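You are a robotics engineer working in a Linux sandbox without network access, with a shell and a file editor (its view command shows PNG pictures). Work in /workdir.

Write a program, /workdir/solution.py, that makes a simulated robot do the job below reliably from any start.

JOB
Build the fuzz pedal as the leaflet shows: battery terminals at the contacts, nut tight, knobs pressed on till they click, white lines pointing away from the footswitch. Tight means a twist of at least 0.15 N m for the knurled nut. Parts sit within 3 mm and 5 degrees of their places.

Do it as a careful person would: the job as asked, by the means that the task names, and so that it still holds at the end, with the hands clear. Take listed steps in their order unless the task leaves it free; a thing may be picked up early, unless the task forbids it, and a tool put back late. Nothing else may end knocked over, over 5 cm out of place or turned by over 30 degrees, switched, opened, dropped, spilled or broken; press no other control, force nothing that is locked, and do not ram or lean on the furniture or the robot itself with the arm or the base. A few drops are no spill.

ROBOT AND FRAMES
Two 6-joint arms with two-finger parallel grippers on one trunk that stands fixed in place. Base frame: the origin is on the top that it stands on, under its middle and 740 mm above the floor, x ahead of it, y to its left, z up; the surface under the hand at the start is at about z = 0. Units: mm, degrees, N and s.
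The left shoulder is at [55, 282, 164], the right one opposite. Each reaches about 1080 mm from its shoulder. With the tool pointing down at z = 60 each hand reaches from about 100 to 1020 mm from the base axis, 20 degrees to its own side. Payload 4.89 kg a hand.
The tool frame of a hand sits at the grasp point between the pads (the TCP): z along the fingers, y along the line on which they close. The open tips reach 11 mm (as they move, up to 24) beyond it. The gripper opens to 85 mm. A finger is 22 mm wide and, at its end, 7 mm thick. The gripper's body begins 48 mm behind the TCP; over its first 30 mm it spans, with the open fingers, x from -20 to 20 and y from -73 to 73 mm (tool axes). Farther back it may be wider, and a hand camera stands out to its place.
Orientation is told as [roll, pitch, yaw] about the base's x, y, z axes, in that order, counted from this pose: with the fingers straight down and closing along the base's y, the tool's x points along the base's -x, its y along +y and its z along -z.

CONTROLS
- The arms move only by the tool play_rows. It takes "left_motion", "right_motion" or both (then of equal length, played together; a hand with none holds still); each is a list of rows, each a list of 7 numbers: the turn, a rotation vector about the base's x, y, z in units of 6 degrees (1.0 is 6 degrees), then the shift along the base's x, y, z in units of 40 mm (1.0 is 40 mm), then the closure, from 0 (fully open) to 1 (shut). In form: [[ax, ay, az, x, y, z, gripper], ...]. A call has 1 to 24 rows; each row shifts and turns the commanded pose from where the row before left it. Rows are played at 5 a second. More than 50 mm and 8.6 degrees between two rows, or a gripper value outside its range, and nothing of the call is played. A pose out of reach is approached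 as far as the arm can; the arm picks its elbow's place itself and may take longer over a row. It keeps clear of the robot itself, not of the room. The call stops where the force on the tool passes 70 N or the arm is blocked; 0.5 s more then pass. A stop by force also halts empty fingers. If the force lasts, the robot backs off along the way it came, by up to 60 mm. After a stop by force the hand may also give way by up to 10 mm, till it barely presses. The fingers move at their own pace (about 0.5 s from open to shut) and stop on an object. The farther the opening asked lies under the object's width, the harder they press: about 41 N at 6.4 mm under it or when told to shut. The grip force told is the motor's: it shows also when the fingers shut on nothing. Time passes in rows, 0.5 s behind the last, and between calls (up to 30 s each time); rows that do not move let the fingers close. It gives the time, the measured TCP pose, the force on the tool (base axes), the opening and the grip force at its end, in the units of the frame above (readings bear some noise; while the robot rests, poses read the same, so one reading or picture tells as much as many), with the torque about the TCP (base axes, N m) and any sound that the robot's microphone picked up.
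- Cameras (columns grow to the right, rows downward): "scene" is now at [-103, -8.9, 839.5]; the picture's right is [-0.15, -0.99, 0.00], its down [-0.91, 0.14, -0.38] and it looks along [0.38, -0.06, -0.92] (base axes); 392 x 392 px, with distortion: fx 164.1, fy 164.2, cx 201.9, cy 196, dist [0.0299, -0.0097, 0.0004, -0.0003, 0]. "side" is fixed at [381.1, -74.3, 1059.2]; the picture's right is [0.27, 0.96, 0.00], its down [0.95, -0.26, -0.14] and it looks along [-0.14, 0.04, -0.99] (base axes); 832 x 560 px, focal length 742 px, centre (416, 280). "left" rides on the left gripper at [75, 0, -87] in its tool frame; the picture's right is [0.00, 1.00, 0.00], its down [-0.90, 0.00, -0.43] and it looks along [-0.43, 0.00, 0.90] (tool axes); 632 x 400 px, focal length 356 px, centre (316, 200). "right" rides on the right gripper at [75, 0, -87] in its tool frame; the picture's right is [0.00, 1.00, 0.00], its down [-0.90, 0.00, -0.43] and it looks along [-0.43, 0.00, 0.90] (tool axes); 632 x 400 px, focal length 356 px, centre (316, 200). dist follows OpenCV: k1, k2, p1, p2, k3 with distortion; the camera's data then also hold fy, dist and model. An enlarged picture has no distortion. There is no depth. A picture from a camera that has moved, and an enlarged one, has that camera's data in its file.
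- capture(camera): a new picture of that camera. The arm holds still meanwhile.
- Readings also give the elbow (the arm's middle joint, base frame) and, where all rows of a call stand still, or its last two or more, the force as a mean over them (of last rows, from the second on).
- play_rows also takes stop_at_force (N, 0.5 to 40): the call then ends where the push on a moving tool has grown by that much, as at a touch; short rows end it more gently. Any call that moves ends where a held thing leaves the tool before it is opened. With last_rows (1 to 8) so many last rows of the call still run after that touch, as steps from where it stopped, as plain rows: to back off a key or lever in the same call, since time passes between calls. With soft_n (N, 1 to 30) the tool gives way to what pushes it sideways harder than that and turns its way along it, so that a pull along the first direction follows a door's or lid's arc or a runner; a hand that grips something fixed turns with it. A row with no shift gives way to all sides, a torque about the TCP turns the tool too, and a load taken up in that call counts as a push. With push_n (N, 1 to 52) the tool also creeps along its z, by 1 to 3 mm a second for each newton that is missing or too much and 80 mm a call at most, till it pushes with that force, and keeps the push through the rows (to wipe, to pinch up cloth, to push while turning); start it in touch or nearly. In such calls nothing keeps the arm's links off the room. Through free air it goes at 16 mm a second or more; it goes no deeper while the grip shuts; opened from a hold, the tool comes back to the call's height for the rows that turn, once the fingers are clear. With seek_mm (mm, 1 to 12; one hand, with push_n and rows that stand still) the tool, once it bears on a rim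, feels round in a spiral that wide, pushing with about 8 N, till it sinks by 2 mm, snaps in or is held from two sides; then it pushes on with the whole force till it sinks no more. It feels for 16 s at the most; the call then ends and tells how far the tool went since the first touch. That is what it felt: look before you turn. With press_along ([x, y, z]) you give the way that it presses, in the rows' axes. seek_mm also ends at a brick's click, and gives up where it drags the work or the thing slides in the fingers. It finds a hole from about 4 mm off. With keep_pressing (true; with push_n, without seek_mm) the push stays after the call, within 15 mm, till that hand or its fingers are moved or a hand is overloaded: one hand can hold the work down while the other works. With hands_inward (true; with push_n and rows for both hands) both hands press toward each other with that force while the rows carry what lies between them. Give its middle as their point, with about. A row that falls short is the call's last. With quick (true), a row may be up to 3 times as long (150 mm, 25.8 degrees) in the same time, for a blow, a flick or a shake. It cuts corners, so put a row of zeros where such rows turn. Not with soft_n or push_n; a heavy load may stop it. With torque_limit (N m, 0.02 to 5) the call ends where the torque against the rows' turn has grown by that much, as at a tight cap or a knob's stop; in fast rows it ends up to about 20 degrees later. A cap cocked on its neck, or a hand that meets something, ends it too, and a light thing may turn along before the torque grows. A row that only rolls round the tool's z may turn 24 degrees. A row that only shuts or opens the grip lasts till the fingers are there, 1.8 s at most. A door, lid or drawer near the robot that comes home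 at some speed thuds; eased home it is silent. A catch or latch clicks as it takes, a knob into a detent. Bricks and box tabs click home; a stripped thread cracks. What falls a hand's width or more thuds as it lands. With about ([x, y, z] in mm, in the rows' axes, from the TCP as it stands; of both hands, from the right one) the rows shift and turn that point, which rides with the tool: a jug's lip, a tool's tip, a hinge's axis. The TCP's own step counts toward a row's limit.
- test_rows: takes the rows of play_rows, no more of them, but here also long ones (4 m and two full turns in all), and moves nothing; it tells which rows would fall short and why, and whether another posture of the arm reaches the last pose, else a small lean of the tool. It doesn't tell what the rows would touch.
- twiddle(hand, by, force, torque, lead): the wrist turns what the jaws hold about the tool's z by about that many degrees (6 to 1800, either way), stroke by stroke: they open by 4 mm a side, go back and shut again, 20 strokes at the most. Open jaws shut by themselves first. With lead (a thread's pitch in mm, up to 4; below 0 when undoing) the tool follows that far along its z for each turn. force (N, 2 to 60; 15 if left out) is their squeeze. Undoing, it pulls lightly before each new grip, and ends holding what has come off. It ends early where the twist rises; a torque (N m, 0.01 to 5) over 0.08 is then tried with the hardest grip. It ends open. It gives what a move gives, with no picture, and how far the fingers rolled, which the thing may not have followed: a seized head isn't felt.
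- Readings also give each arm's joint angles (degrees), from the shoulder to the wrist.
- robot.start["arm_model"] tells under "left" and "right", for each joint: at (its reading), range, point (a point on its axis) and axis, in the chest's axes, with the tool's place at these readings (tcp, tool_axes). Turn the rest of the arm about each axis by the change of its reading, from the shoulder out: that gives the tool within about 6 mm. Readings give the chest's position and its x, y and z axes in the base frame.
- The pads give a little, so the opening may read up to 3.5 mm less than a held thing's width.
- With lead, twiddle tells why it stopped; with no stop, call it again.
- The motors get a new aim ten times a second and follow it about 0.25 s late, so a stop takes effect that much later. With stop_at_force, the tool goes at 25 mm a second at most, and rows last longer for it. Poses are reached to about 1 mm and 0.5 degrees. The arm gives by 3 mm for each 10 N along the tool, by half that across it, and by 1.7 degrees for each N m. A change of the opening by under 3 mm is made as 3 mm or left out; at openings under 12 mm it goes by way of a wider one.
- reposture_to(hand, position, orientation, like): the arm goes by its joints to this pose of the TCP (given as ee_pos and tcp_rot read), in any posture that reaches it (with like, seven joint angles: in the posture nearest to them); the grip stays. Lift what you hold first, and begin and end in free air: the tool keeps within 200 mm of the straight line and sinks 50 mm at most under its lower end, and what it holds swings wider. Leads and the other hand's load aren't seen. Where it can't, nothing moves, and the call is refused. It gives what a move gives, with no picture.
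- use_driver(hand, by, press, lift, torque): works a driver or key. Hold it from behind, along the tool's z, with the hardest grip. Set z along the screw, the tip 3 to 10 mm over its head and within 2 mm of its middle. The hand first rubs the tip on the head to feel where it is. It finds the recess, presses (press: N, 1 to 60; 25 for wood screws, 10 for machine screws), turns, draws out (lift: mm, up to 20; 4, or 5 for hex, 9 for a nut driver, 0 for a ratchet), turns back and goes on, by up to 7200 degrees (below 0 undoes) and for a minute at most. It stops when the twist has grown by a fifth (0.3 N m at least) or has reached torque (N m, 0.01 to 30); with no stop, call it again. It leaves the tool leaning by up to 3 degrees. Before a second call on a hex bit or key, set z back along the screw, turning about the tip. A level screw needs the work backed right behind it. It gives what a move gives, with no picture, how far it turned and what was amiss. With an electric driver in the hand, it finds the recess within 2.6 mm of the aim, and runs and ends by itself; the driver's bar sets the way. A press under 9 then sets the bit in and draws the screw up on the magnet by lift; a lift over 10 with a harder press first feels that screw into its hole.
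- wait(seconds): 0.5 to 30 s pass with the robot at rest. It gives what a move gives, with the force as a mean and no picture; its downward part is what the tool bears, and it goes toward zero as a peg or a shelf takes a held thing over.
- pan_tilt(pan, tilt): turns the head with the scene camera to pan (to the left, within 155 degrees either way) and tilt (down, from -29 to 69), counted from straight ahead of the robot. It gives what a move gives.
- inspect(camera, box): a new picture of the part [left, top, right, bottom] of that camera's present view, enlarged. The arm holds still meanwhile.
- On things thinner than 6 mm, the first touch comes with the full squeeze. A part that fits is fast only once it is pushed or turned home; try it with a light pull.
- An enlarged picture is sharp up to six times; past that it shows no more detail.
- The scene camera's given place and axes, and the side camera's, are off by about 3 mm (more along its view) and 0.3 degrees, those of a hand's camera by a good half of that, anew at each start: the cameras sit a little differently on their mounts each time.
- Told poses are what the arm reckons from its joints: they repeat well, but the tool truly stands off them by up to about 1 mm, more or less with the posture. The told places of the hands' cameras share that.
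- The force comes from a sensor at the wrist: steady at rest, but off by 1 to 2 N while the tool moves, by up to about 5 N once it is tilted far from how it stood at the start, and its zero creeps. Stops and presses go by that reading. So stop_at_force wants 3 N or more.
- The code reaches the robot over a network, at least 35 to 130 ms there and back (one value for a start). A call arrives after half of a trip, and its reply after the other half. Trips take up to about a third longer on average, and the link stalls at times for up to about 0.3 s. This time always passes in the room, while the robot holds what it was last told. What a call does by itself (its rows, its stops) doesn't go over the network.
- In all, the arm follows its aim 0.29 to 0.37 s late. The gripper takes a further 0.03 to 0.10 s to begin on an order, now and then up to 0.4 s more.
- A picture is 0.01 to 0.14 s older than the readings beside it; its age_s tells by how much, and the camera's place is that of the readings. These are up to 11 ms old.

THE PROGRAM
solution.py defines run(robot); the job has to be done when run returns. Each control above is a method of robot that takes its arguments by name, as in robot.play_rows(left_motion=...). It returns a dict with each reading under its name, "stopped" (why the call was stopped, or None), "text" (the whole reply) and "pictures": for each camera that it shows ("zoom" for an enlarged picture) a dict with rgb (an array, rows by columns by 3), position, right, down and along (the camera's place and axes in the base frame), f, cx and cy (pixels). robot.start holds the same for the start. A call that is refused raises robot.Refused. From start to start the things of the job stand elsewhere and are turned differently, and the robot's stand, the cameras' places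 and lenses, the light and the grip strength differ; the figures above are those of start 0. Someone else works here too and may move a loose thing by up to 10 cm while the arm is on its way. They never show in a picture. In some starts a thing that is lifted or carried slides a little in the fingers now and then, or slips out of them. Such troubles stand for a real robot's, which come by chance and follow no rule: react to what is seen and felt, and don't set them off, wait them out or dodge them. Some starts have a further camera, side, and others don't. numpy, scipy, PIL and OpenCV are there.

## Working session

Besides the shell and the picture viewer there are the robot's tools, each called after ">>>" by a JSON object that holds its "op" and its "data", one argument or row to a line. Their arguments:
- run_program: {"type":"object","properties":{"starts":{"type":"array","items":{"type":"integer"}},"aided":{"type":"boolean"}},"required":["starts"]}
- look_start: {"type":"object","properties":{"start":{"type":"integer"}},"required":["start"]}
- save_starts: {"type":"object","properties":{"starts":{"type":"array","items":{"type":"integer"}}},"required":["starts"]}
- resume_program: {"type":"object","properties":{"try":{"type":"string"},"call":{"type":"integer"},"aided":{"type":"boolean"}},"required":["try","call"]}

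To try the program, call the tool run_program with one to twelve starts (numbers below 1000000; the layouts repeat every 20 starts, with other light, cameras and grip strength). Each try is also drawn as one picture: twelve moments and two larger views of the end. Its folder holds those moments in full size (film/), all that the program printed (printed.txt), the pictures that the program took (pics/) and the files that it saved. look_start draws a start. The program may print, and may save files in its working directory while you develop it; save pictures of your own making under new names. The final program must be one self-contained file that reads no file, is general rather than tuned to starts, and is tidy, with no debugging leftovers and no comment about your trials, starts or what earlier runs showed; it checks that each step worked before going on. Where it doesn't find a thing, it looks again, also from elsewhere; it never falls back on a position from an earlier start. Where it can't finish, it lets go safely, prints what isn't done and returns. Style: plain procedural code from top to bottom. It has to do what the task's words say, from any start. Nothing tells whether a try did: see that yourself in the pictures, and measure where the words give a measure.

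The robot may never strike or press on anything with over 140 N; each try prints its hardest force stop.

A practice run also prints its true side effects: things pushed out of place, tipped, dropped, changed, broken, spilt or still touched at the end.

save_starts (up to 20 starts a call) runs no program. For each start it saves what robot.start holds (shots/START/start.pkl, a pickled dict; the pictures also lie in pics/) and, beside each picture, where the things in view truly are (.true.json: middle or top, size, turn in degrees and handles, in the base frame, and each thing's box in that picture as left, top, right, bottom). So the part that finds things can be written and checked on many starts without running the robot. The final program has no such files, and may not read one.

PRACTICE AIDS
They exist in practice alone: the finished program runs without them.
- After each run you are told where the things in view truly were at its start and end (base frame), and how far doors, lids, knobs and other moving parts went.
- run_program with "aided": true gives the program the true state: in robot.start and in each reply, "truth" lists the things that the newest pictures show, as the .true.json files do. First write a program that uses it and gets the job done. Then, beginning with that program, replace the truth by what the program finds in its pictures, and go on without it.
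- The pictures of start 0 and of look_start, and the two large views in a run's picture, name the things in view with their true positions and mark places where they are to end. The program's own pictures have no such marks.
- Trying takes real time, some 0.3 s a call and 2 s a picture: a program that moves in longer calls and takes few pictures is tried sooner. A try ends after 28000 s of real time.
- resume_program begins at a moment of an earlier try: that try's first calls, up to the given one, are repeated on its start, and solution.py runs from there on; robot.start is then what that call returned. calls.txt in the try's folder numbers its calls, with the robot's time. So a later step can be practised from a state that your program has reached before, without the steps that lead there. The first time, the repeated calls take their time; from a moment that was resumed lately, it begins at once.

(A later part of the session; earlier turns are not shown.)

View /workdir/pics/m1.png

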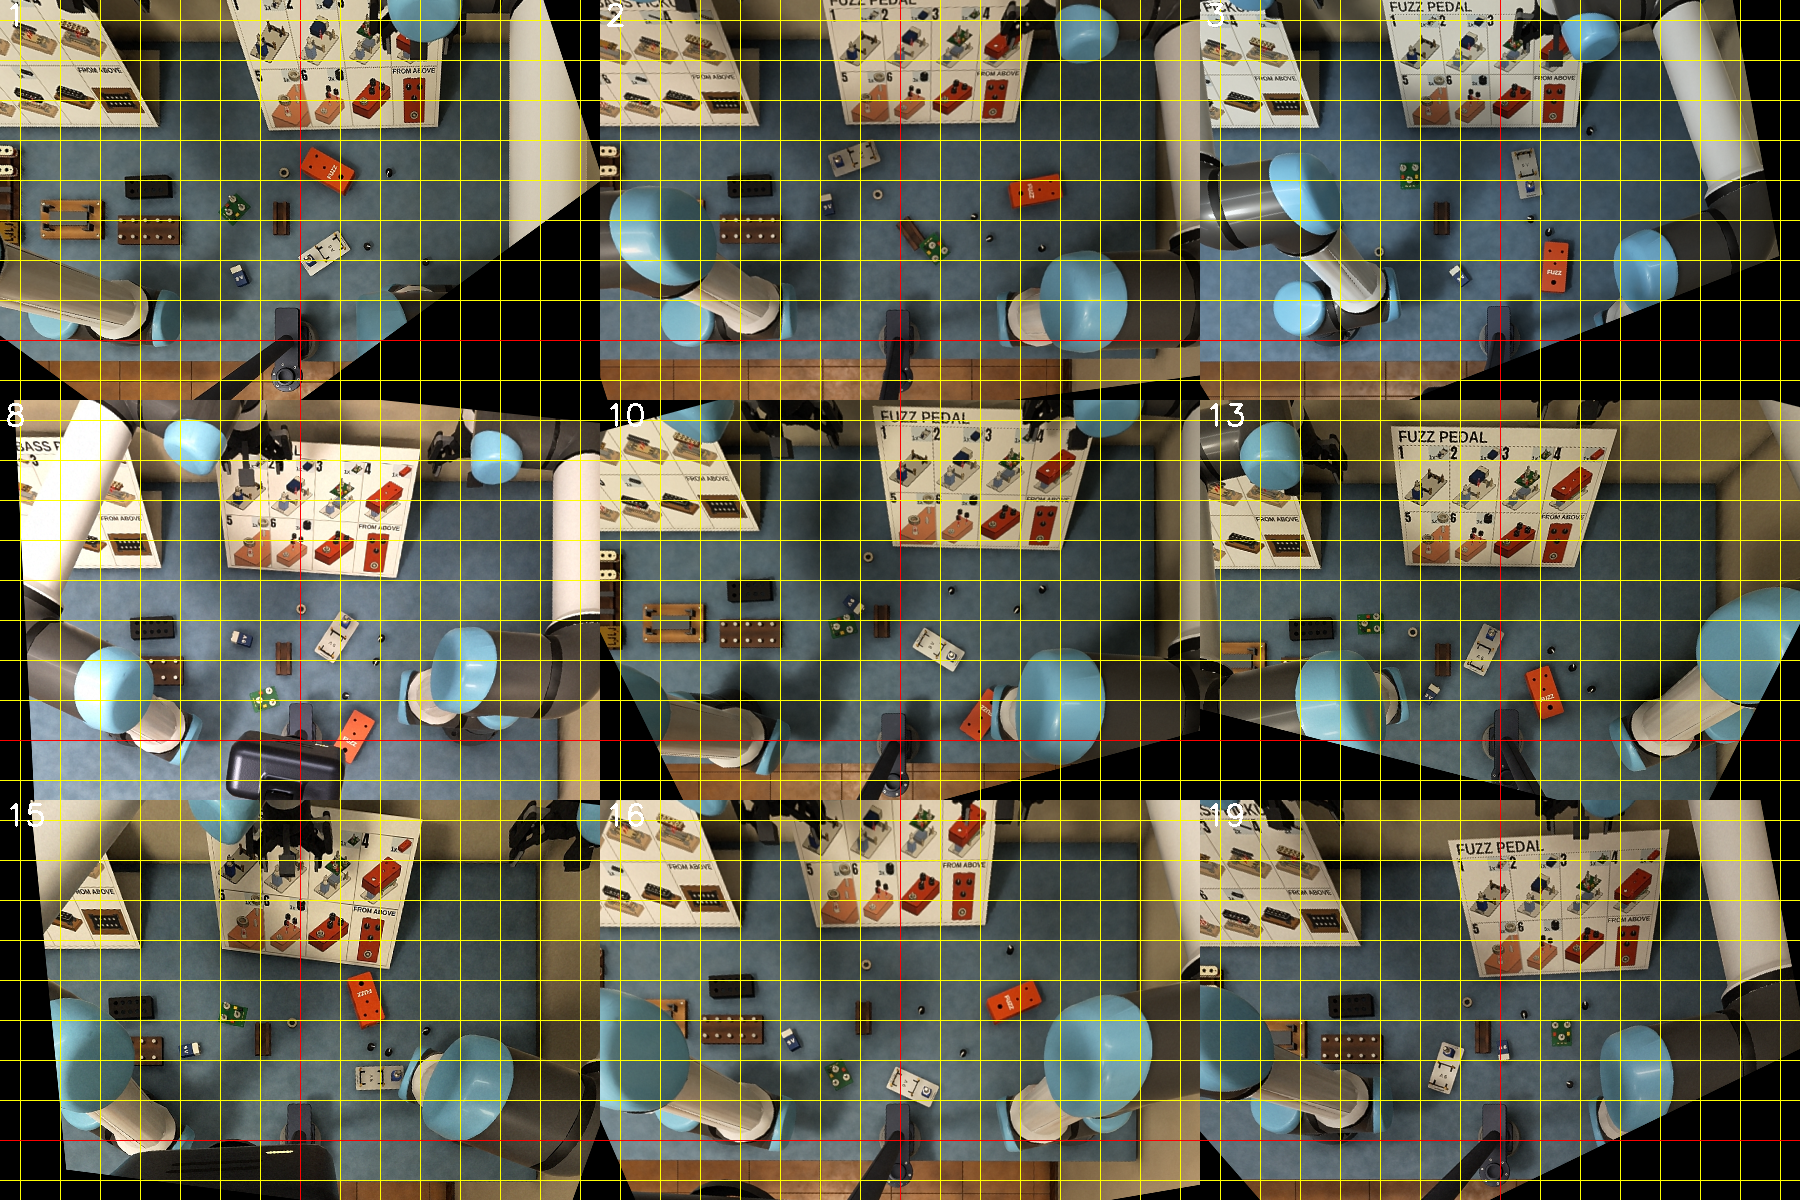

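```bash
cd /workdir
mkdir -p src; cat > src/p1_geom.py <<'EOF'
"""Build the fuzz pedal: battery, circuit board, shell, knurled nut and three knobs.

The parts are found with the hand cameras, first by colour and then by fitting their outlines.
Lengths are in mm, angles in degrees, forces in N, and poses are 4 x 4 matrices. The pedal's own
frame has its origin under the middle of the chassis, y away from the footswitch and z up.
"""
import cv2
import numpy as np
from numpy.linalg import inv, norm
from scipy.spatial import cKDTree
from scipy.spatial.distance import cdist
from scipy.spatial.transform import Rotation


# ---------------------------------------------------------------------------------------------
# Poses and solids
# ---------------------------------------------------------------------------------------------

def frame(pos=(0, 0, 0), yaw=0.0, turn=None):
    """A pose from a position and either a yaw or a rotation vector."""
    pose = np.eye(4)
    pose[:3, :3] = Rotation.from_rotvec([0, 0, yaw] if turn is None else turn, degrees=True).as_matrix()
    pose[:3, 3] = pos
    return pose


def apply(pose, points):
    return np.asarray(points, float) @ pose[:3, :3].T + pose[:3, 3]


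def turn_of(pose):
    return Rotation.from_matrix(pose[:3, :3]).as_rotvec(degrees=True)


def yaw_of(pose):
    return np.degrees(np.arctan2(pose[1, 0] - pose[0, 1], pose[0, 0] + pose[1, 1]))


def tilt_of(pose):
    return np.degrees(np.arccos(np.clip(pose[2, 2], -1, 1)))


def gap(a, b):
    """The distance and the angle between two poses."""
    return norm(a[:3, 3] - b[:3, 3]), norm(turn_of(inv(a) @ b))


def raised(pose, height):
    return frame((0, 0, height)) @ pose


def wrap(angle):
    return (angle + 180) % 360 - 180


def block(x, y, hx, hy, z0, z1, corner=0.0, bevel=0.0, weight=1.0, hole=False, lid=False, foot=True):
    """An upright prism over a rounded rectangle, or a hole of that shape.

    Its outline counts with that weight in a fit. With lid, the whole rim of its top shows in a
    picture; without foot, its lower rim does not.
    """
    corner = max(corner, bevel)
    count = int(corner * 1.6) + 2
    arc = (np.arange(count) + 0.5) / count * np.pi / 2
    spokes = np.c_[np.cos(arc), np.sin(arc)]
    rim, normals = [], []
    for quarter, (a, b) in enumerate([(hx, hy), (hy, hx)] * 2):
        turn = frame(yaw=90 * quarter)[:2, :2].T
        n = int(min(2 * (b - corner) / 0.9, 40))
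        side = np.c_[np.full(n, a - bevel), ((np.arange(n) + 0.5) / max(n, 1) * 2 - 1) * (b - corner)]
        rim += [side @ turn, ([a - corner, b - corner] + (corner - bevel) * spokes) @ turn]
        normals += [np.tile([1.0, 0.0], (n, 1)) @ turn, spokes @ turn]
    normals = np.vstack(normals)
    return dict(mid=np.array([x, y, (z0 + z1) / 2]), half=np.array([hx, hy, (z1 - z0) / 2]), corner=corner,
                bevel=bevel, weight=weight, hole=hole, lid=lid, foot=foot, rim=np.vstack(rim) + [x, y],
                normals=-normals if hole else normals, used=(np.abs(normals).max(1) > 0.9999) | (corner >= 1.5))


def rod(x, y, radius, z0, z1, **looks):
    return block(x, y, radius, radius, z0, z1, corner=radius, **looks)


def shifted(solids, by):
    return [dict(s, mid=s["mid"] + by, rim=s["rim"] + by[:2]) for s in solids]


def skin(solids):
    """Points over the sides of the solids, to keep clear of."""
    points = []
    for s in solids:
        if not s["hole"]:
            rim = (s["rim"] + s["bevel"] * s["normals"])[::2]
            for z in s["mid"][2] + s["half"][2] * np.linspace(1, -1, int(s["half"][2] / 4) + 2):
                points.append(np.c_[rim, np.full(len(rim), z)])
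    return np.vstack(points)


# ---------------------------------------------------------------------------------------------
# The parts
# ---------------------------------------------------------------------------------------------

SWITCH_Y = -38.0
POTS = [(0, -13), (-15, 17), (15, 17)]

SHAPES = {
    "chassis": [block(0, 0, 29, 60, 3, 5.6, corner=4, lid=True, foot=False),
                block(0, SWITCH_Y, 10, 10, 5.6, 34, bevel=0.8, foot=False),
                rod(0, SWITCH_Y, 8.5, 34, 36.1, weight=0),
                rod(0, SWITCH_Y, 6, 36.1, 46, foot=False),
                rod(0, SWITCH_Y, 4.85, 46, 56.2, foot=False),
                rod(0, SWITCH_Y, 4, 56.2, 58, weight=0),
                block(0, -6.9, 14, 1.2, 5.6, 14.7),
                block(0, 48.9, 14, 1.2, 5.6, 14.7, weight=0.3),
                *[block(x, y, 1.2, 6.8, 5.6, 14.7) for x in (-15.2, 15.2) for y in (-1.3, 43.3)],
                *[rod(x, y, 2.86, 5.6, 24.6, foot=False) for x in (-20, 20) for y in (-7, 49)],
                *[rod(x, y, 1.6, 24.6, 29.9, foot=False) for x, y in ((-20, -7), (20, 49))]],
    "battery": [block(0, -7.27, 13.25, 16.97, 0, 17.2, bevel=1),
                block(0, 16.97, 13.25, 7.27, 0, 17.2, bevel=1),
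                *[block(x, 25.5, 3.6, 1.25, 5, 12, weight=0) for x in (-6.4, 6.4)]],
    "board": [block(0, 0, 25, 33, 0, 1.6, corner=2, lid=True, foot=False),
              *[rod(x, y, 2, 0, 1.6, hole=True, lid=True, foot=False) for x, y in ((-20, -28), (20, 28))],
              *[rod(x, y, 8, 1.6, 10.6, lid=True, foot=False) for x, y in POTS],
              *[rod(x, y, 3, 10.6, 27.6, foot=False) for x, y in POTS],
              *[rod(x, y, 2.4, 27.6, 29.2, weight=0) for x, y in POTS],
              *[block(x, y, 3.5, 4.5, 1.6, 6.6, bevel=0.6) for x, y in ((-17, -4), (17, -4), (17, -18))]],
    "shell": [block(0, 0, 29, 60, 0, 33, corner=4, bevel=0.3, foot=False),
              rod(0, SWITCH_Y, 6.5, 30.5, 33, hole=True),
              *[rod(x, y + 21, 3.8, 30.5, 33, hole=True) for x, y in POTS]],
    "nut": [rod(0, 0, 11.65, 0, 9.2, lid=True, foot=False),
            rod(0, 0, 6.7, 8.7, 9.2, hole=True, lid=True, foot=False)],
    "knob": [rod(0, 0, 8.5, 0, 16.2, bevel=1),
             block(0, 3.8, 0.95, 3.8, 16.1, 16.4, lid=True, foot=False, weight=3)],
}
EOF
cat > src/p2_motion.py <<'EOF'


# ---------------------------------------------------------------------------------------------
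# The robot's body and the room to keep clear of
# ---------------------------------------------------------------------------------------------

SIDE = {"left": 1, "right": -1}
OTHER = {"left": "right", "right": "left"}
DOWN = np.diag([-1.0, 1.0, -1.0, 1.0])
UP = np.array([0.0, 0.0, 1.0])
OPEN = 85.2
RIGHT_WALL, BACK_WALL = -545, 640

state = {}


def tool_pose(pos, yaw=0.0, pitch=0.0):
    return frame(pos, yaw) @ frame(turn=(0, pitch, 0)) @ DOWN


def tip_reach(width):
    """How far the fingertips reach beyond the TCP at this opening."""
    return np.interp(width, [0, 17, 34, 51, 68, 85], [23.6, 24.2, 23.0, 20.5, 16.6, 10.7])


def chain(a, b, radius, count):
    """Balls (x, y, z, radius) along a line."""
    return np.c_[np.linspace(a, b, count), np.full(count, radius)]


POST = np.vstack([chain((0, 0, 5), (0, 0, 45), 48, 3), chain((-5, 0, 100), (-103, 0, 760), 22, 28),
                  chain((-110, -12, 85), (58, -12, 85), 16, 12), chain((-110, 12, 85), (58, 12, 85), 16, 12),
                  chain((-103, -40, 830), (-103, 40, 830), 70, 3)])


def posture(hand, tool):
    """The arm with its elbow up for this tool pose, or None out of reach.

    It gives the heading of the arm, the roll of its last joint, and balls over its three stretches.
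    """
    side, along = SIDE[hand], tool[:3, 2]
    base = np.array([60.0, 420.0 * side, 164.0])
    wrist = tool[:3, 3] - 242 * along
    dx, dy = (wrist - base)[:2]
    if np.hypot(dx, dy) < 165:
        return None
    heading = np.arctan2(dy, dx) + side * np.arcsin(134 / np.hypot(dx, dy))
    ahead = np.array([np.cos(heading), np.sin(heading), 0])
    inward = side * np.array([ahead[1], -ahead[0], 0])
    axis = side * np.cross(inward, along)
    if norm(axis) < 0.3:
        return None
    axis /= norm(axis)
    bend = wrist - 100 * axis
    out, up = (bend - base) @ ahead, bend[2] - base[2]
    span = np.hypot(out, up)
    if not 135 < span < 805:
        return None
    lift = np.arctan2(up, out) + np.arccos((425 ** 2 + span ** 2 - 392 ** 2) / (850 * span))
    elbow = base + 425 * (np.cos(lift) * ahead + np.sin(lift) * UP)
    roll = np.degrees(np.arctan2(np.cross(axis, tool[:3, 0]) @ along, -axis @ tool[:3, 0]))
    near = np.vstack([chain(base - 150 * UP, base - 130 * UP, 74, 2), chain(base - 90 * UP, base + 15 * UP, 62, 4),
                      chain(base + 50 * inward, base + 158 * inward, 64, 4),
                      chain(base + 138 * inward, elbow + 138 * inward, 54, 12)])
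    middle = np.vstack([chain(elbow + 158 * inward, elbow, 64, 5),
                        chain(elbow + 7 * inward, bend - 127 * inward, 45, 12)])
    far = np.vstack([chain(bend - 145 * inward, bend, 44, 6), chain(bend - 18 * axis, wrist, 44, 5),
                     chain(wrist - 18 * along, wrist + 130 * along, 42, 6)])
    return dict(heading=np.degrees(heading), roll=roll, near=near, middle=middle, far=far)


def hand_balls(width):
    """Balls over the gripper's body with its camera, and over its fingers, in the tool frame."""
    tip, y = tip_reach(width), width / 2
    body = [chain((50, 0, -108), (50, 0, -108), 14, 1), chain((82, -6, -101), (82, 6, -101), 24, 2)]
    fingers = []
    for s in (-1, 1):
        knuckle = (0, s * (43 + 0.12 * width), -68)
        body += [chain((0, 0, -68), knuckle, 22, 3), chain(knuckle, (0, s * (y + 10), tip - 50), 17, 4)]
        fingers += [chain((-7.8, s * (y + 3.5), tip - z), (7.8, s * (y + 3.5), tip - z), 3.7, 5) for z in (3.7, 9, 16, 26)]
        fingers += [chain((0, s * (y + 7), tip - 18), (0, s * (y + 8), tip - 34), 7, 3)]
    return np.vstack(body), np.vstack(fingers)


def placed(pose, balls):
    return np.c_[apply(pose, balls[:, :3]), balls[:, 3]]


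def apart(a, b):
    return (cdist(a[:, :3], b[:, :3]) - a[:, 3:] - b[:, 3]).min()


def whole_arm(hand, tool):
    arm = posture(hand, tool)
    return np.vstack([arm["near"], arm["middle"], arm["far"], placed(tool, np.vstack(hand_balls(OPEN)))])
EOF
cat > dev/e4.py <<'EOF'

def run(robot):
    import pickle
    rng=np.random.default_rng(1)
    last=[robot.start]
    def pose(h):
        r=last[0]; return frame(r[h+'_ee_pos'])@frame(turn=Rotation.from_euler('xyz',r[h+'_tcp_rot'],degrees=True).as_rotvec(degrees=True))@DOWN
    def row(a,b,g,n=1):
        return list(turn_of(b@inv(a))/6/n)+list((b[:3,3]-a[:3,3])/40/n)+[g]
    def move(h,T,g=0):
        d,a=gap(pose(h),T); n=int(max(d/40,a/8))+1
        rows=[row(pose(h),T,g,n)]*n
        for i in range(0,n,24): last[0]=robot.play_rows(**{h+'_motion':rows[i:i+24]})
        p=posture(h,pose(h))
        print(h,last[0][h+'_ee_pos'],last[0][h+'_joint angles'],last[0][h+'_elbow'],round(p['heading'],1),round(p['roll'],1),p['middle'][4,:3].round(0),last[0]['stopped'])
    move('left',raised(pose('left'),80)); move('right',raised(pose('right'),40))
    move('right',tool_pose((400,-400,350)))
    move('left',tool_pose((300,100,150)))
    out=[]
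    def probe(h,goal,g):
        a=pose(h); rows=[row(a,goal,g,24)]*24
        t=robot.test_rows(**{h+'_motion':rows})['text']
        out.append((h,a,goal,g,pose(OTHER[h]),t))
    for k in range(50):
        probe('left',tool_pose((rng.uniform(-30,130),rng.uniform(-120,330),rng.uniform(25,60)),rng.uniform(-150,100)),0.6)
    move('left',tool_pose((330,-150,120)),0.6)
    for k in range(25):
        probe('left',tool_pose((rng.uniform(60,230),rng.uniform(-400,-180),rng.uniform(25,60)),rng.uniform(-170,100)),0.6)
    move('left',tool_pose((400,300,330)))
    move('right',tool_pose((330,-250,450)))
    move('right',tool_pose((190,-170,700)))
    move('left',tool_pose((330,-100,120)),0.6)
    for k in range(25):
        probe('left',tool_pose((rng.uniform(30,180),rng.uniform(-400,-180),rng.uniform(25,60)),rng.uniform(-170,100)),0.6)
    move('left',tool_pose((400,350,330)))
    move('right',tool_pose((330,-250,450)))
    move('right',tool_pose((330,-250,120)),0.6)
    for k in range(40):
        probe('right',tool_pose((rng.uniform(60,230),rng.uniform(-400,-150),rng.uniform(25,60)),rng.uniform(-130,160)),0.6)
    pickle.dump(out,open('probe.pkl','wb'))
EOF
cat src/p1_geom.py src/p2_motion.py dev/e4.py > solution.py
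```

```text
(no output)
```

>>> {"op": "run_program", "data": {
  "starts": [0]
}}

```text
start 0: the program ran to its end; ended at 36 s after 152 calls; force stops 0; side effects: none; picture: runs/005_start0/film.png
truly, at the start (base frame, mm): pedal chassis middle [277.0, -37.0, 29.0], turned -11.0 degrees; block battery middle [227.0, 186.0, 9.0], turned 108.0 degrees; circuit board middle [384.0, 74.0, 15.0], turned -56.0 degrees; pedal shell middle [137.0, 34.0, 16.0], turned -29.0 degrees; knurled nut middle [404.0, 171.0, 5.0], turned 60.0 degrees; pointer knob middle [108.0, -238.0, 8.0], turned 43.0 degrees; pointer knob middle [210.0, -210.0, 8.0], turned 67.0 degrees; pointer knob middle [317.0, -127.0, 8.0], turned -83.0 degrees; pedal leaflet middle [564.0, -8.0, 133.0], turned -89.0 degrees; pickup leaflet middle [577.0, 610.0, 133.0], turned -90.0 degrees; pickup cover middle [328.0, 420.0, 10.0], turned -87.0 degrees; steel pole middle [243.0, 360.0, 17.0], turned -90.0 degrees; steel pole middle [243.0, 390.0, 17.0], turned -90.0 degrees
truly, at the end (base frame, mm): pedal chassis middle [277.0, -37.0, 29.0], turned -11.0 degrees; block battery middle [227.0, 186.0, 9.0], turned 108.0 degrees; circuit board middle [384.0, 74.0, 15.0], turned -56.0 degrees; pedal shell middle [137.0, 34.0, 16.0], turned -29.0 degrees; knurled nut middle [404.0, 171.0, 5.0], turned 60.0 degrees; pointer knob middle [108.0, -238.0, 8.0], turned 43.0 degrees; pointer knob middle [210.0, -210.0, 8.0], turned 67.0 degrees; pointer knob middle [317.0, -127.0, 8.0], turned -83.0 degrees; pickup cover middle [328.0, 420.0, 10.0], turned -87.0 degrees; pedal leaflet middle [564.0, -8.0, 133.0], turned -89.0 degrees; steel pole middle [243.0, 360.0, 17.0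], turned -90.0 degrees; steel pole middle [243.0, 390.0, 17.0], turned -90.0 degrees; steel pole middle [243.0, 420.0, 17.0], turned -90.0 degrees; steel pole middle [243.0, 450.0, 17.0], turned -90.0 degrees; steel pole middle [203.0, 360.0, 17.0], turned -90.0 degrees; board rest middle [253.0, 95.0, 8.0], turned -90.0 degrees
left [597.4, 266.1, 327.7] [2.1, 6.8, 0.0, 85.6, 92.5, 90.0, 2.1] [109.8, 411.0, 586.0] -2.1 2.1 [111. 418. 586.] None
right [526.3, -305.3, 335.9] [-2.4, -4.2, 0.0, 95.6, 91.5, 90.0, -2.4] [30.2, -412.0, 587.9] -2.4 2.4 [  29. -419.  588.] None
right [400.2, -400.3, 349.3] [-20.0, -24.6, 0.0, 108.7, 84.1, 89.8, -20.0] [-103.9, -353.0, 550.1] -20.0 20.0 [-107. -359.  550.] None
left [299.4, 100.4, 149.5] [33.6, -8.8, 0.0, 128.2, 119.4, 90.1, 33.7] [2.2, 450.0, 584.1] -33.6 33.6 [  6. 456. 584.] None
left [330.4, -150.4, 120.3] [52.4, 24.1, 0.0, 94.9, 119.0, 90.0, 52.4] [160.0, 278.0, 552.2] -52.4 52.4 [166. 282. 552.] None
left [400.5, 299.7, 330.0] [-2.5, -21.7, 0.0, 109.8, 88.2, 89.8, -2.5] [-96.2, 406.1, 558.9] 2.5 -2.5 [-97. 413. 559.] None
right [329.5, -249.8, 450.5] [7.5, -24.5, 0.0, 93.3, 68.8, 90.2, 7.6] [-115.1, -436.1, 551.0] 7.6 -7.6 [-115. -443.  551.] None
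right [190.9, -170.1, 699.8] [33.9, -3.1, 0.0, 28.9, 26.0, 89.9, 33.9] [37.1, -427.0, 588.1] 33.9 -33.9 [  41. -433.  588.] None
left [329.7, -99.9, 120.4] [49.4, 18.7, 0.0, 102.7, 121.2, 90.2, 49.4] [143.0, 312.0, 566.8] -49.4 49.4 [148. 317. 567.] None
left [400.0, 350.4, 329.1] [-11.6, -23.7, 0.0, 110.9, 86.8, 89.4, -11.6] [-106.0, 379.1, 552.9] 11.5 -11.6 [-107.  386.  553.] None
right [329.9, -250.0, 450.2] [7.1, -24.4, 0.0, 93.2, 68.5, 89.7, 7.1] [-115.0, -435.1, 550.9] 7.1 -7.1 [-114. -442.  551.] None
right [330.1, -250.1, 119.9] [7.6, -20.3, 0.0, 141.2, 121.1, 90.2, 7.6] [-87.0, -431.9, 563.0] 7.5 -7.5 [ -86. -439.  563.] None
```

```bash
cd /workdir; cat > dev/probe.py <<'EOF'
exec(open('src/p1_geom.py').read()); exec(open('src/p2_motion.py').read())
import pickle,re
out=pickle.load(open('runs/005_start0/probe.pkl','rb'))
def cl(h,T,g,O):
    p=posture(h,T)
    if p is None: return None
    b,f=hand_balls(85.2*(1-g)); hb=placed(T,np.vstack([b,f])); mv=np.vstack([hb,p['far']])
    return [int(x) for x in (apart(hb,p['near']),apart(p['far'],p['near']),apart(np.vstack([mv,p['middle']]),POST),apart(np.vstack([mv,p['middle']]),whole_arm(OTHER[h],O)),p['roll'])]
ok=[];bad=[]
for h,a,goal,g,O,t in out:
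    at=lambda s: frame(a[:3,3]+(goal[:3,3]-a[:3,3])*s,turn=turn_of(goal@inv(a))*s)@frame(turn=turn_of(a))
    m=re.search(r'\(row (\d+): ([^;]*); short by ([\d.]+) mm and ([\d.]+)',t)
    if m:
        k=int(m[1]); bad.append((m[2][-22:],h,at(k/24)[:3,3].astype(int).tolist(),cl(h,at((k-1)/24),g,O),cl(h,at(k/24),g,O),m[3],m[4]))
    else:
        c=[cl(h,at(k/24),g,O) for k in range(25)]
        ok.append(np.min([x for x in c if x],0))
ok=np.array(ok); print(len(ok)); print(np.sort(ok,0)[:12,:4].T)
for b in bad:
    if b[4] and abs(b[4][4])<165: print(*b)
EOF
python3 dev/probe.py | cut -c1-130 | head -70
```

```text
29
[[ 23  48  58  66  78  97 101 104 107 107 114 117]
 [ 29  30  34  37  39  43  45  54  59  73  78  82]
 [ -3  -3   2   4   9  24  31  32  32  35  35  36]
 [ 14  32  37  51  57  65  73 155 185 199 216 222]]
 meet the robot's body left [134, 238, 69] [28, 40, 138, 343, 80] [14, 32, 140, 349, 82] 14.0 4.0
 meet the robot's body left [54, 74, 65] [153, 121, 11, 235, 26] [154, 120, 7, 238, 26] 9.0 1.0
 meet the robot's body left [91, 201, 64] [17, 44, 114, 340, 17] [7, 36, 117, 348, 16] 10.0 1.0
 meet the robot's body left [55, 69, 56] [152, 121, 14, 239, 2] [154, 120, 11, 237, 1] 11.0 3.0
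 meet the robot's body left [98, 10, 46] [280, 161, -15, 115, 151] [288, 162, -25, 112, 156] 11.0 4.0
 meet the robot's body left [123, 206, 43] [33, 28, 146, 367, -41] [29, 21, 151, 371, -44] 10.0 3.0
 meet the robot's body left [109, 235, 82] [1, 50, 173, 393, -39] [-10, 34, 183, 401, -45] 6.0 2.0
 meet the robot's body left [98, 213, 59] [44, 34, 104, 315, 105] [37, 27, 104, 319, 109] 9.0 2.0
 meet the robot's body left [119, 229, 67] [1, 38, 161, 388, -32] [-9, 31, 168, 395, -36] 12.0 4.0
 meet the robot's body left [57, 217, 69] [29, 40, 115, 356, 82] [22, 34, 118, 362, 86] 15.0 2.0
 meet the robot's body left [62, 211, 56] [22, 31, 154, 372, -49] [18, 24, 158, 379, -53] 15.0 5.0
 meet the robot's body left [154, 225, 79] [14, 54, 158, 361, 3] [1, 47, 159, 368, 1] 11.0 1.0
 meet the robot's body left [49, -89, 60] [351, 223, 5, 68, 99] [361, 227, -5, 64, 102] 16.0 1.0
 meet the robot's body left [103, 6, 32] [264, 160, -4, 156, 73] [267, 160, -14, 154, 74] 5.0 0.0
 meet the robot's body left [174, 233, 74] [19, 54, 172, 368, 5] [3, 44, 173, 377, 2] 10.0 1.0
 meet the robot's body left [142, 237, 81] [33, 51, 148, 348, 72] [18, 44, 149, 354, 74] 9.0 2.0
 meet the robot's body left [94, 0, 60] [228, 171, -10, 170, -19] [233, 172, -18, 165, -22] 4.0 2.0
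 meet the robot's body left [74, 35, 65] [190, 149, -6, 205, -17] [193, 149, -8, 203, -20] 11.0 4.0
 meet the robot's body left [33, -117, 34] [346, 234, -16, 63, 34] [354, 238, -25, 55, 33] 9.0 1.0
 meet the robot's body left [35, 213, 57] [18, 31, 153, 373, -48] [16, 25, 152, 378, -51] 14.0 5.0
 meet the robot's body left [63, 73, 60] [160, 120, 6, 226, 34] [161, 119, 3, 229, 35] 8.0 1.0
 meet the robot's body left [132, 211, 79] [19, 56, 140, 354, -5] [6, 49, 143, 362, -8] 8.0 2.0
 meet the robot's body left [84, 54, 48] [170, 129, 6, 222, -15] [173, 128, 6, 221, -17] 4.0 1.0
 meet the robot's body left [62, 34, 54] [230, 145, -18, 182, 62] [235, 146, -27, 181, 64] 5.0 0.0
 meet the robot's body left [132, 223, 56] [46, 32, 131, 349, 66] [38, 25, 132, 353, 68] 9.0 1.0
 meet the robot's body left [153, 220, 86] [23, 63, 157, 354, 13] [8, 55, 157, 361, 11] 4.0 0.0
 meet the robot's body left [92, 211, 54] [46, 31, 117, 345, 74] [38, 24, 118, 350, 77] 13.0 2.0
 meet the robot's body left [64, -46, 62] [276, 199, -13, 127, 25] [282, 202, -21, 123, 25] 9.0 2.0
 meet the robot's body left [87, 220, 59] [37, 32, 134, 357, 63] [27, 24, 137, 365, 65] 14.0 1.0
 meet the robot's body left [74, 67, 62] [195, 125, -2, 204, 105] [198, 124, -14, 203, 110] 4.0 1.0
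 meet the robot's body left [132, 236, 85] [13, 54, 170, 369, 40] [-3, 42, 172, 377, 40] 6.0 0.0
 meet the robot's body left [84, 29, 52] [248, 149, -1, 140, 135] [255, 149, -8, 136, 141] 7.0 2.0
 meet the robot's body left [138, 221, 96] [19, 69, 155, 357, 0] [2, 61, 157, 367, -3] 8.0 1.0
 meet the robot's body left [72, 51, 38] [190, 127, -17, 204, 42] [193, 127, -24, 205, 42] 9.0 1.0
 meet the robot's body left [67, 41, 86] [183, 152, -3, 212, 9] [186, 153, -6, 208, 8] 11.0 3.0
 meet the robot's body left [84, 196, 51] [20, 35, 106, 339, 16] [12, 28, 110, 347, 16] 8.0 1.0
uld meet the other arm left [250, -225, 89] [434, 278, 94, -3, 58] [436, 278, 90, -13, 59] 5.0 0.0
uld meet the other arm left [232, -220, 61] [402, 278, 88, 7, -6] [404, 278, 85, 3, -9] 7.0 4.0
uld meet the other arm left [267, -239, 77] [455, 278, 87, 4, 98] [457, 278, 82, 3, 102] 5.0 2.0
uld meet the other arm left [211, -203, 69] [431, 276, 99, -13, 60] [432, 276, 96, -19, 61] 9.0 0.0
uld meet the other arm left [231, -228, 93] [432, 278, 95, -9, 57] [433, 278, 90, -22, 57] 14.0 1.0
uld meet the other arm left [188, -173, 67] [403, 269, 114, 6, 46] [403, 269, 113, -1, 46] 8.0 1.0
uld meet the other arm left [207, -196, 77] [391, 275, 106, 0, 2] [392, 275, 103, -7, -2] 11.0 6.0
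uld meet the other arm left [231, -229, 87] [429, 278, 93, -9, 54] [431, 278, 87, -22, 54] 14.0 1.0
uld meet the other arm left [225, -171, 86] [430, 272, 119, -4, 83] [430, 271, 118, -11, 86] 5.0 1.0
uld meet the other arm left [206, -200, 70] [429, 275, 100, 19, -58] [437, 275, 98, 12, -65] 5.0 4.0
uld meet the other arm left [236, -214, 85] [431, 278, 99, -3, 58] [434, 278, 95, -15, 59] 6.0 0.0
uld meet the other arm left [236, -230, 84] [401, 278, 91, 10, 8] [403, 278, 87, -1, 3] 10.0 4.0
uld meet the other arm left [222, -230, 64] [429, 279, 84, 14, -50] [436, 279, 81, 10, -56] 6.0 5.0
uld meet the other arm left [223, -203, 71] [403, 276, 99, 14, 29] [403, 276, 96, 4, 27] 4.0 1.0
uld meet the other arm left [219, -246, 83] [420, 278, 84, -13, 42] [421, 278, 78, -24, 41] 14.0 2.0
uld meet the other arm left [194, -189, 60] [410, 272, 103, 17, -45] [417, 272, 101, 9, -51] 6.0 4.0
uld meet the other arm left [243, -307, 58] [463, 278, 52, 16, 121] [464, 278, 46, 11, 125] 12.0 4.0
uld meet the other arm left [235, -267, 59] [414, 278, 68, -1, 23] [414, 278, 63, -6, 21] 10.0 3.0
uld meet the other arm left [188, -188, 66] [395, 272, 106, 12, -27] [399, 272, 104, 6, -32] 6.0 3.0
uld meet the other arm left [226, -253, 36] [443, 279, 66, 14, -57] [450, 279, 63, 9, -62] 8.0 6.0
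uld meet the other arm left [258, -236, 92] [436, 278, 92, 0, 59] [439, 278, 86, -11, 60] 6.0 0.0
uld meet the other arm left [231, -177, 94] [432, 274, 118, 0, 86] [432, 273, 117, -11, 90] 6.0 2.0
uld meet the other arm left [213, -223, 53] [429, 278, 84, 12, -51] [437, 278, 81, 4, -57] 8.0 7.0
uld meet the other arm left [222, -165, 90] [427, 271, 123, -3, 92] [427, 270, 122, -13, 97] 7.0 2.0
uld meet the other arm left [216, -195, 69] [392, 275, 103, 6, 0] [393, 275, 100, 0, -4] 4.0 2.0
uld meet the other arm left [103, -256, 53] [425, 279, 71, 13, 44] [426, 279, 66, 2, 44] 5.0 1.0
uld meet the other arm left [113, -258, 63] [415, 279, 72, 19, 32] [416, 278, 67, 8, 31] 6.0 1.0
uld meet the other arm left [177, -351, 48] [432, 277, 21, 2, 55] [431, 277, 13, -8, 55] 4.0 0.0
uld meet the other arm left [166, -293, 55] [472, 278, 50, 13, 134] [475, 278, 43, 2, 138] 14.0 4.0
```

```bash
cd /workdir
cat >> src/p2_motion.py <<'EOF'


def room(hand, tools, width=OPEN, load=None, without=None):
    """The least room to spare over these tool poses: for the arm, and from the things on the bench.

    load holds points of a held part in the tool frame; without is a part that does not count.
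    """
    body, fingers = hand_balls(width)
    gripper = np.vstack([body, fingers])
    if load is not None:
        gripper = np.vstack([gripper, np.c_[load, np.zeros(len(load))]])
    other = whole_arm(OTHER[hand], state["aim"][OTHER[hand]])
    arm_room, grippers, wrists = np.inf, [], []
    for tool in tools:
        arm = posture(hand, tool)
        if arm is None or abs(arm["roll"]) > 166:
            return -np.inf, -np.inf
        own = placed(tool, gripper)
        links = np.vstack([arm["middle"], arm["far"], own])
        every = np.vstack([arm["near"], links])
        arm_room = min(arm_room, apart(own, arm["near"]) - 25, apart(arm["far"], arm["near"]) - 30,
                       apart(every, POST) - 12, apart(every, other) - 20,
                       (every[:, 1] - every[:, 3]).min() - RIGHT_WALL, (placed(tool, body) @ [0, 0, 1, -1]).min() - 8)
        grippers.append(own)
        wrists.append(arm["far"])
    grippers = np.vstack(grippers)
    front = np.vstack([grippers, *wrists])
    arm_room = min(arm_room, (state["leaflets"].query(front[:, :3], distance_upper_bound=110)[0] - front[:, 3]).min() - 8)
    low = grippers[grippers[:, 2] < 110]
    if len(low) == 0:
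        return arm_room, 50.0
    return arm_room, (cdist(low[:, :3], things(without, low[:, :2])) - low[:, 3:]).min(initial=50.0)


def things(without=None, around=None):
    """Points over all that is known to lie on the bench, or over as much of it as is near these places."""
    points = np.vstack([state["clutter"], *[apply(p["pose"], p["skin"]) for p in state["parts"] if p is not without]])
    if around is not None:
        points = points[cKDTree(around).query(points[:, :2], distance_upper_bound=45)[0] < 45]
    return points


def glide(hand, start, goal, step=38.0):
    """Poses along the straight line to the goal, turning the way round that the last joint allows."""
    ends = [posture(hand, pose) or dict(roll=0, heading=0) for pose in (start, goal)]
    yaws = [yaw_of(pose @ DOWN) for pose in (start, goal)]
    leans = [turn_of(pose @ DOWN @ frame(yaw=-yaw)) for pose, yaw in zip((start, goal), yaws)]
    turn = ends[1]["roll"] + ends[1]["heading"] - ends[0]["roll"] - ends[0]["heading"]
    turn += wrap(yaws[1] - yaws[0] - turn)
    shift = goal[:3, 3] - start[:3, 3]
    count = int(max(norm(shift) / step, (abs(turn) + norm(leans[1] - leans[0])) / 8)) + 1
    return [frame(start[:3, 3] + s * shift, turn=leans[0] + s * (leans[1] - leans[0])) @ frame(yaw=yaws[0] + s * turn) @ DOWN
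            for s in np.arange(1, count + 1) / count]


def routes(hand, start, goal, width, load):
    """Clear ways from start to goal, as lists of corner poses: up, across and down, the simplest first."""
    def spare(poses):
        arm_room, bench_room = room(hand, poses, width, load)
        return min(arm_room, bench_room - 6)

    needed = min(0, spare([start]), spare([goal])) - 2
    if needed < -100:
        return
    top = max(start[2, 3], goal[2, 3], TRAVEL)
    for height in sorted({top, max(top, 200), max(top, 340)}):
        first, last = raised(start, height - start[2, 3]), raised(goal, height - goal[2, 3])
        choices = [[first, last]]
        for x, y in ((290, 0), (330, 180), (330, -180), (420, 0), (210, 0), (420, 300 * SIDE[hand])):
            hub_first, hub_last = first.copy(), last.copy()
            hub_first[:2, 3] = hub_last[:2, 3] = x, y
            choices += [[first, hub_last, last], [first, hub_first, last], [first, hub_first, hub_last, last],
                        [hub_first, hub_last]]
        for choice in choices:
            corners = [start]
            for pose in choice + [goal]:
                if max(gap(corners[-1], pose)) > 0.01:
                    corners.append(pose)
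            if all(spare(glide(hand, a, b, 25)) >= needed for a, b in zip(corners, corners[1:])):
                yield corners


# ---------------------------------------------------------------------------------------------
# Moving
# ---------------------------------------------------------------------------------------------

TRAVEL = 105.0


def call(control, **arguments):
    reply = getattr(state["robot"], control)(**arguments)
    if "left_ee_pos" in reply:
        state["reading"] = reply
    return reply


def reading(hand, name):
    return np.array(state["reading"][f"{hand}_{name}"], float)


def measured(hand):
    turn = Rotation.from_euler("xyz", reading(hand, "tcp_rot"), degrees=True).as_rotvec(degrees=True)
    return frame(reading(hand, "ee_pos"), turn=turn) @ DOWN


def rows_for(hand, poses):
    closure = float(np.clip(1 - state["width"][hand] / OPEN, 0, 1))
    poses = [state["aim"][hand], *poses]
    return [[*map(float, turn_of(b @ inv(a)) / 6), *map(float, (b[:3, 3] - a[:3, 3]) / 40), closure]
            for a, b in zip(poses, poses[1:])]


def play(hand, poses, touching=False, **options):
    """Moves the tool through the poses, and tells whether it was not stopped on its way."""
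    for i in range(0, len(poses), 24):
        reply = call("play_rows", **{hand + "_motion": rows_for(hand, poses[i:i + 24])}, **options)
        aim, now = poses[i:i + 24][-1], measured(hand)
        short = max(gap(aim, now)) > (12 if touching else 2.5)
        if reply["stopped"] or short or "push_n" in options:
            aim = now
        elif not touching:
            aim = frame(0.7 * aim[:3, 3] + 0.3 * now[:3, 3], turn=0.3 * turn_of(now @ inv(aim))) @ frame(turn=turn_of(aim))
        state["aim"][hand] = aim
        if reply["stopped"] or (short and "push_n" not in options):
            return False
    return True


def move(hand, goal, step=38.0, **options):
    return play(hand, glide(hand, state["aim"][hand], goal, step), **options)


def set_width(hand, width):
    state["width"][hand] = width
    play(hand, [state["aim"][hand]], touching=True)


def in_reach(hand, corners):
    """Whether the robot itself finds nothing in the way of a walk through these poses."""
    poses = [state["aim"][hand]]
    for corner in corners:
        poses += glide(hand, poses[-1], corner, 1000)[::-8][::-1]
    return len(poses) <= 25 and "fall short" not in call("test_rows", **{hand + "_motion": rows_for(hand, poses[1:])})["text"]


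def travel(hand, goal, load=None, then=()):
    """Takes the tool to the goal by a clear route, if the poses in then can be reached from there."""
    for tried, corners in enumerate(routes(hand, state["aim"][hand], goal, max(state["width"][hand], reading(hand, "width")), load)):
        if in_reach(hand, [*corners[1:], *then] or corners):
            return play(hand, [pose for a, b in zip(corners, corners[1:]) for pose in glide(hand, a, b)])
        if tried == 3:
            break
    return False


def parking(hand):
    return tool_pose((45, 180 * SIDE[hand], 705), -60 * SIDE[hand])


def park(hand):
    """Folds the arm up over its shoulder, which leaves the whole bench to the other one."""
    return gap(state["aim"][hand], parking(hand))[0] < 5 or travel(hand, parking(hand))
EOF
cat > dev/e5.py <<'EOF'

def run(robot):
    state.update(robot=robot, reading=robot.start, width=dict(left=OPEN,right=OPEN), parts=[], clutter=np.zeros((0,3)), leaflets=cKDTree([[5000,0,0]]))
    state['aim']={h:measured(h) for h in SIDE}
    for h in SIDE:
        a=state['aim'][h]; move(h,raised(a,max(0,345-a[2,3])))
    print('park',park('right'),state['reading']['right_joint angles'])
    for i,(x,y,p) in enumerate([(330,150,0),(240,150,25),(240,-190,25),(330,-190,0)]):
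        print(travel('left',tool_pose((x,y,340),0,p)),state['reading']['clock'])
        call('capture',camera='left')
        if i==1:
            for b in ([70,235,220,365],[412,235,562,365]): call('inspect',camera='left',box=b)
EOF
cat src/p1_geom.py src/p2_motion.py dev/e5.py > solution.py
```

```text
(no output)
```

>>> {"op": "run_program", "data": {
  "starts": [9,8]
}}

```text
start 9: the program ran to its end; ended at 16 s after 18 calls; force stops 0; side effects: none; picture: runs/006_start9/film.png
truly, at the start (base frame, mm): pedal chassis middle [149.0, -253.0, 29.0], turned -88.0 degrees; block battery middle [275.0, 245.0, 9.0], turned 103.0 degrees; circuit board middle [160.0, -130.0, 15.0], turned 16.0 degrees; pedal shell middle [320.0, 27.0, 16.0], turned -170.0 degrees; knurled nut middle [513.0, 234.0, 5.0], turned -105.0 degrees; pointer knob middle [276.0, -85.0, 8.0], turned -110.0 degrees; pointer knob middle [312.0, -206.0, 8.0], turned 15.0 degrees; pointer knob middle [414.0, -95.0, 8.0], turned 84.0 degrees; pedal leaflet middle [578.0, -19.0, 133.0], turned -97.0 degrees; board rest middle [303.0, 145.0, 8.0], turned -90.0 degrees
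truly, at the end (base frame, mm): pedal chassis middle [149.0, -253.0, 29.0], turned -88.0 degrees; block battery middle [275.0, 245.0, 9.0], turned 103.0 degrees; circuit board middle [160.0, -130.0, 15.0], turned 16.0 degrees; pedal shell middle [320.0, 27.0, 16.0], turned -170.0 degrees; knurled nut middle [513.0, 234.0, 5.0], turned -105.0 degrees; pointer knob middle [276.0, -85.0, 8.0], turned -110.0 degrees; pointer knob middle [312.0, -206.0, 8.0], turned 15.0 degrees; pointer knob middle [414.0, -95.0, 8.0], turned 84.0 degrees; pedal leaflet middle [578.0, -19.0, 133.0], turned -97.0 degrees
park True [59.9, -7.2, 0.0, 30.1, 23.0, 90.0, -0.1]
True 9.8
True 11.5
True 14.6
True 16.4

start 8: the program ran to its end; ended at 11 s after 16 calls; force stops 0; side effects: none; picture: runs/006_start8/film.png
truly, at the start (base frame, mm): pedal chassis middle [257.0, -87.0, 29.0], turned 57.0 degrees; block battery middle [251.0, 149.0, 9.0], turned -17.0 degrees; circuit board middle [103.0, 93.0, 15.0], turned -163.0 degrees; pedal shell middle [6.0, -125.0, 16.0], turned -120.0 degrees; knurled nut middle [326.0, 1.0, 5.0], turned 97.0 degrees; pointer knob middle [194.0, -185.0, 8.0], turned 64.0 degrees; pointer knob middle [109.0, -108.0, 8.0], turned 174.0 degrees; pointer knob middle [252.0, -198.0, 8.0], turned 23.0 degrees; pedal leaflet middle [514.0, -32.0, 133.0], turned -94.0 degrees; board rest middle [203.0, 45.0, 8.0], turned -90.0 degrees
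truly, at the end (base frame, mm): pedal chassis middle [257.0, -87.0, 29.0], turned 57.0 degrees; block battery middle [251.0, 149.0, 9.0], turned -17.0 degrees; circuit board middle [103.0, 93.0, 15.0], turned -163.0 degrees; pedal shell middle [6.0, -125.0, 16.0], turned -120.0 degrees; knurled nut middle [326.0, 1.0, 5.0], turned 97.0 degrees; pointer knob middle [194.0, -185.0, 8.0], turned 64.0 degrees; pointer knob middle [109.0, -108.0, 8.0], turned 174.0 degrees; pointer knob middle [252.0, -198.0, 8.0], turned 23.0 degrees; pedal leaflet middle [514.0, -32.0, 133.0], turned -94.0 degrees; board rest middle [203.0, 45.0, 8.0], turned -90.0 degrees
park False [-4.8, -6.8, 0.0, 96.7, 90.0, 90.0, -4.9]
True 4.4
True 6.3
True 9.4
True 11.4
```

```bash
cd /workdir; python3 - <<'EOF'
s=open('src/p2_motion.py').read()
a=s.index("    top = max(start[2, 3], goal[2, 3], TRAVEL)"); b=s.index("        for choice in choices:")
s=s[:a]+'''    for height in (TRAVEL, 200, 340):
        first, last = (raised(pose, max(0, height - pose[2, 3])) for pose in (start, goal))
        choices = [[first, last]]
        for x, y in ((290, 0), (330, 260 * SIDE[hand]), (330, -150 * SIDE[hand]), (420, 0), (210, 0)):
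            hub_first, hub_last = first.copy(), last.copy()
            hub_first[:2, 3] = hub_last[:2, 3] = x, y
            choices += [[first, hub_last, last], [first, hub_first, last], [first, hub_first, hub_last, last]]
'''+s[b:]
open('src/p2_motion.py','w').write(s)
EOF
cat src/p1_geom.py src/p2_motion.py dev/e5.py > solution.py
```

```text
(no output)
```

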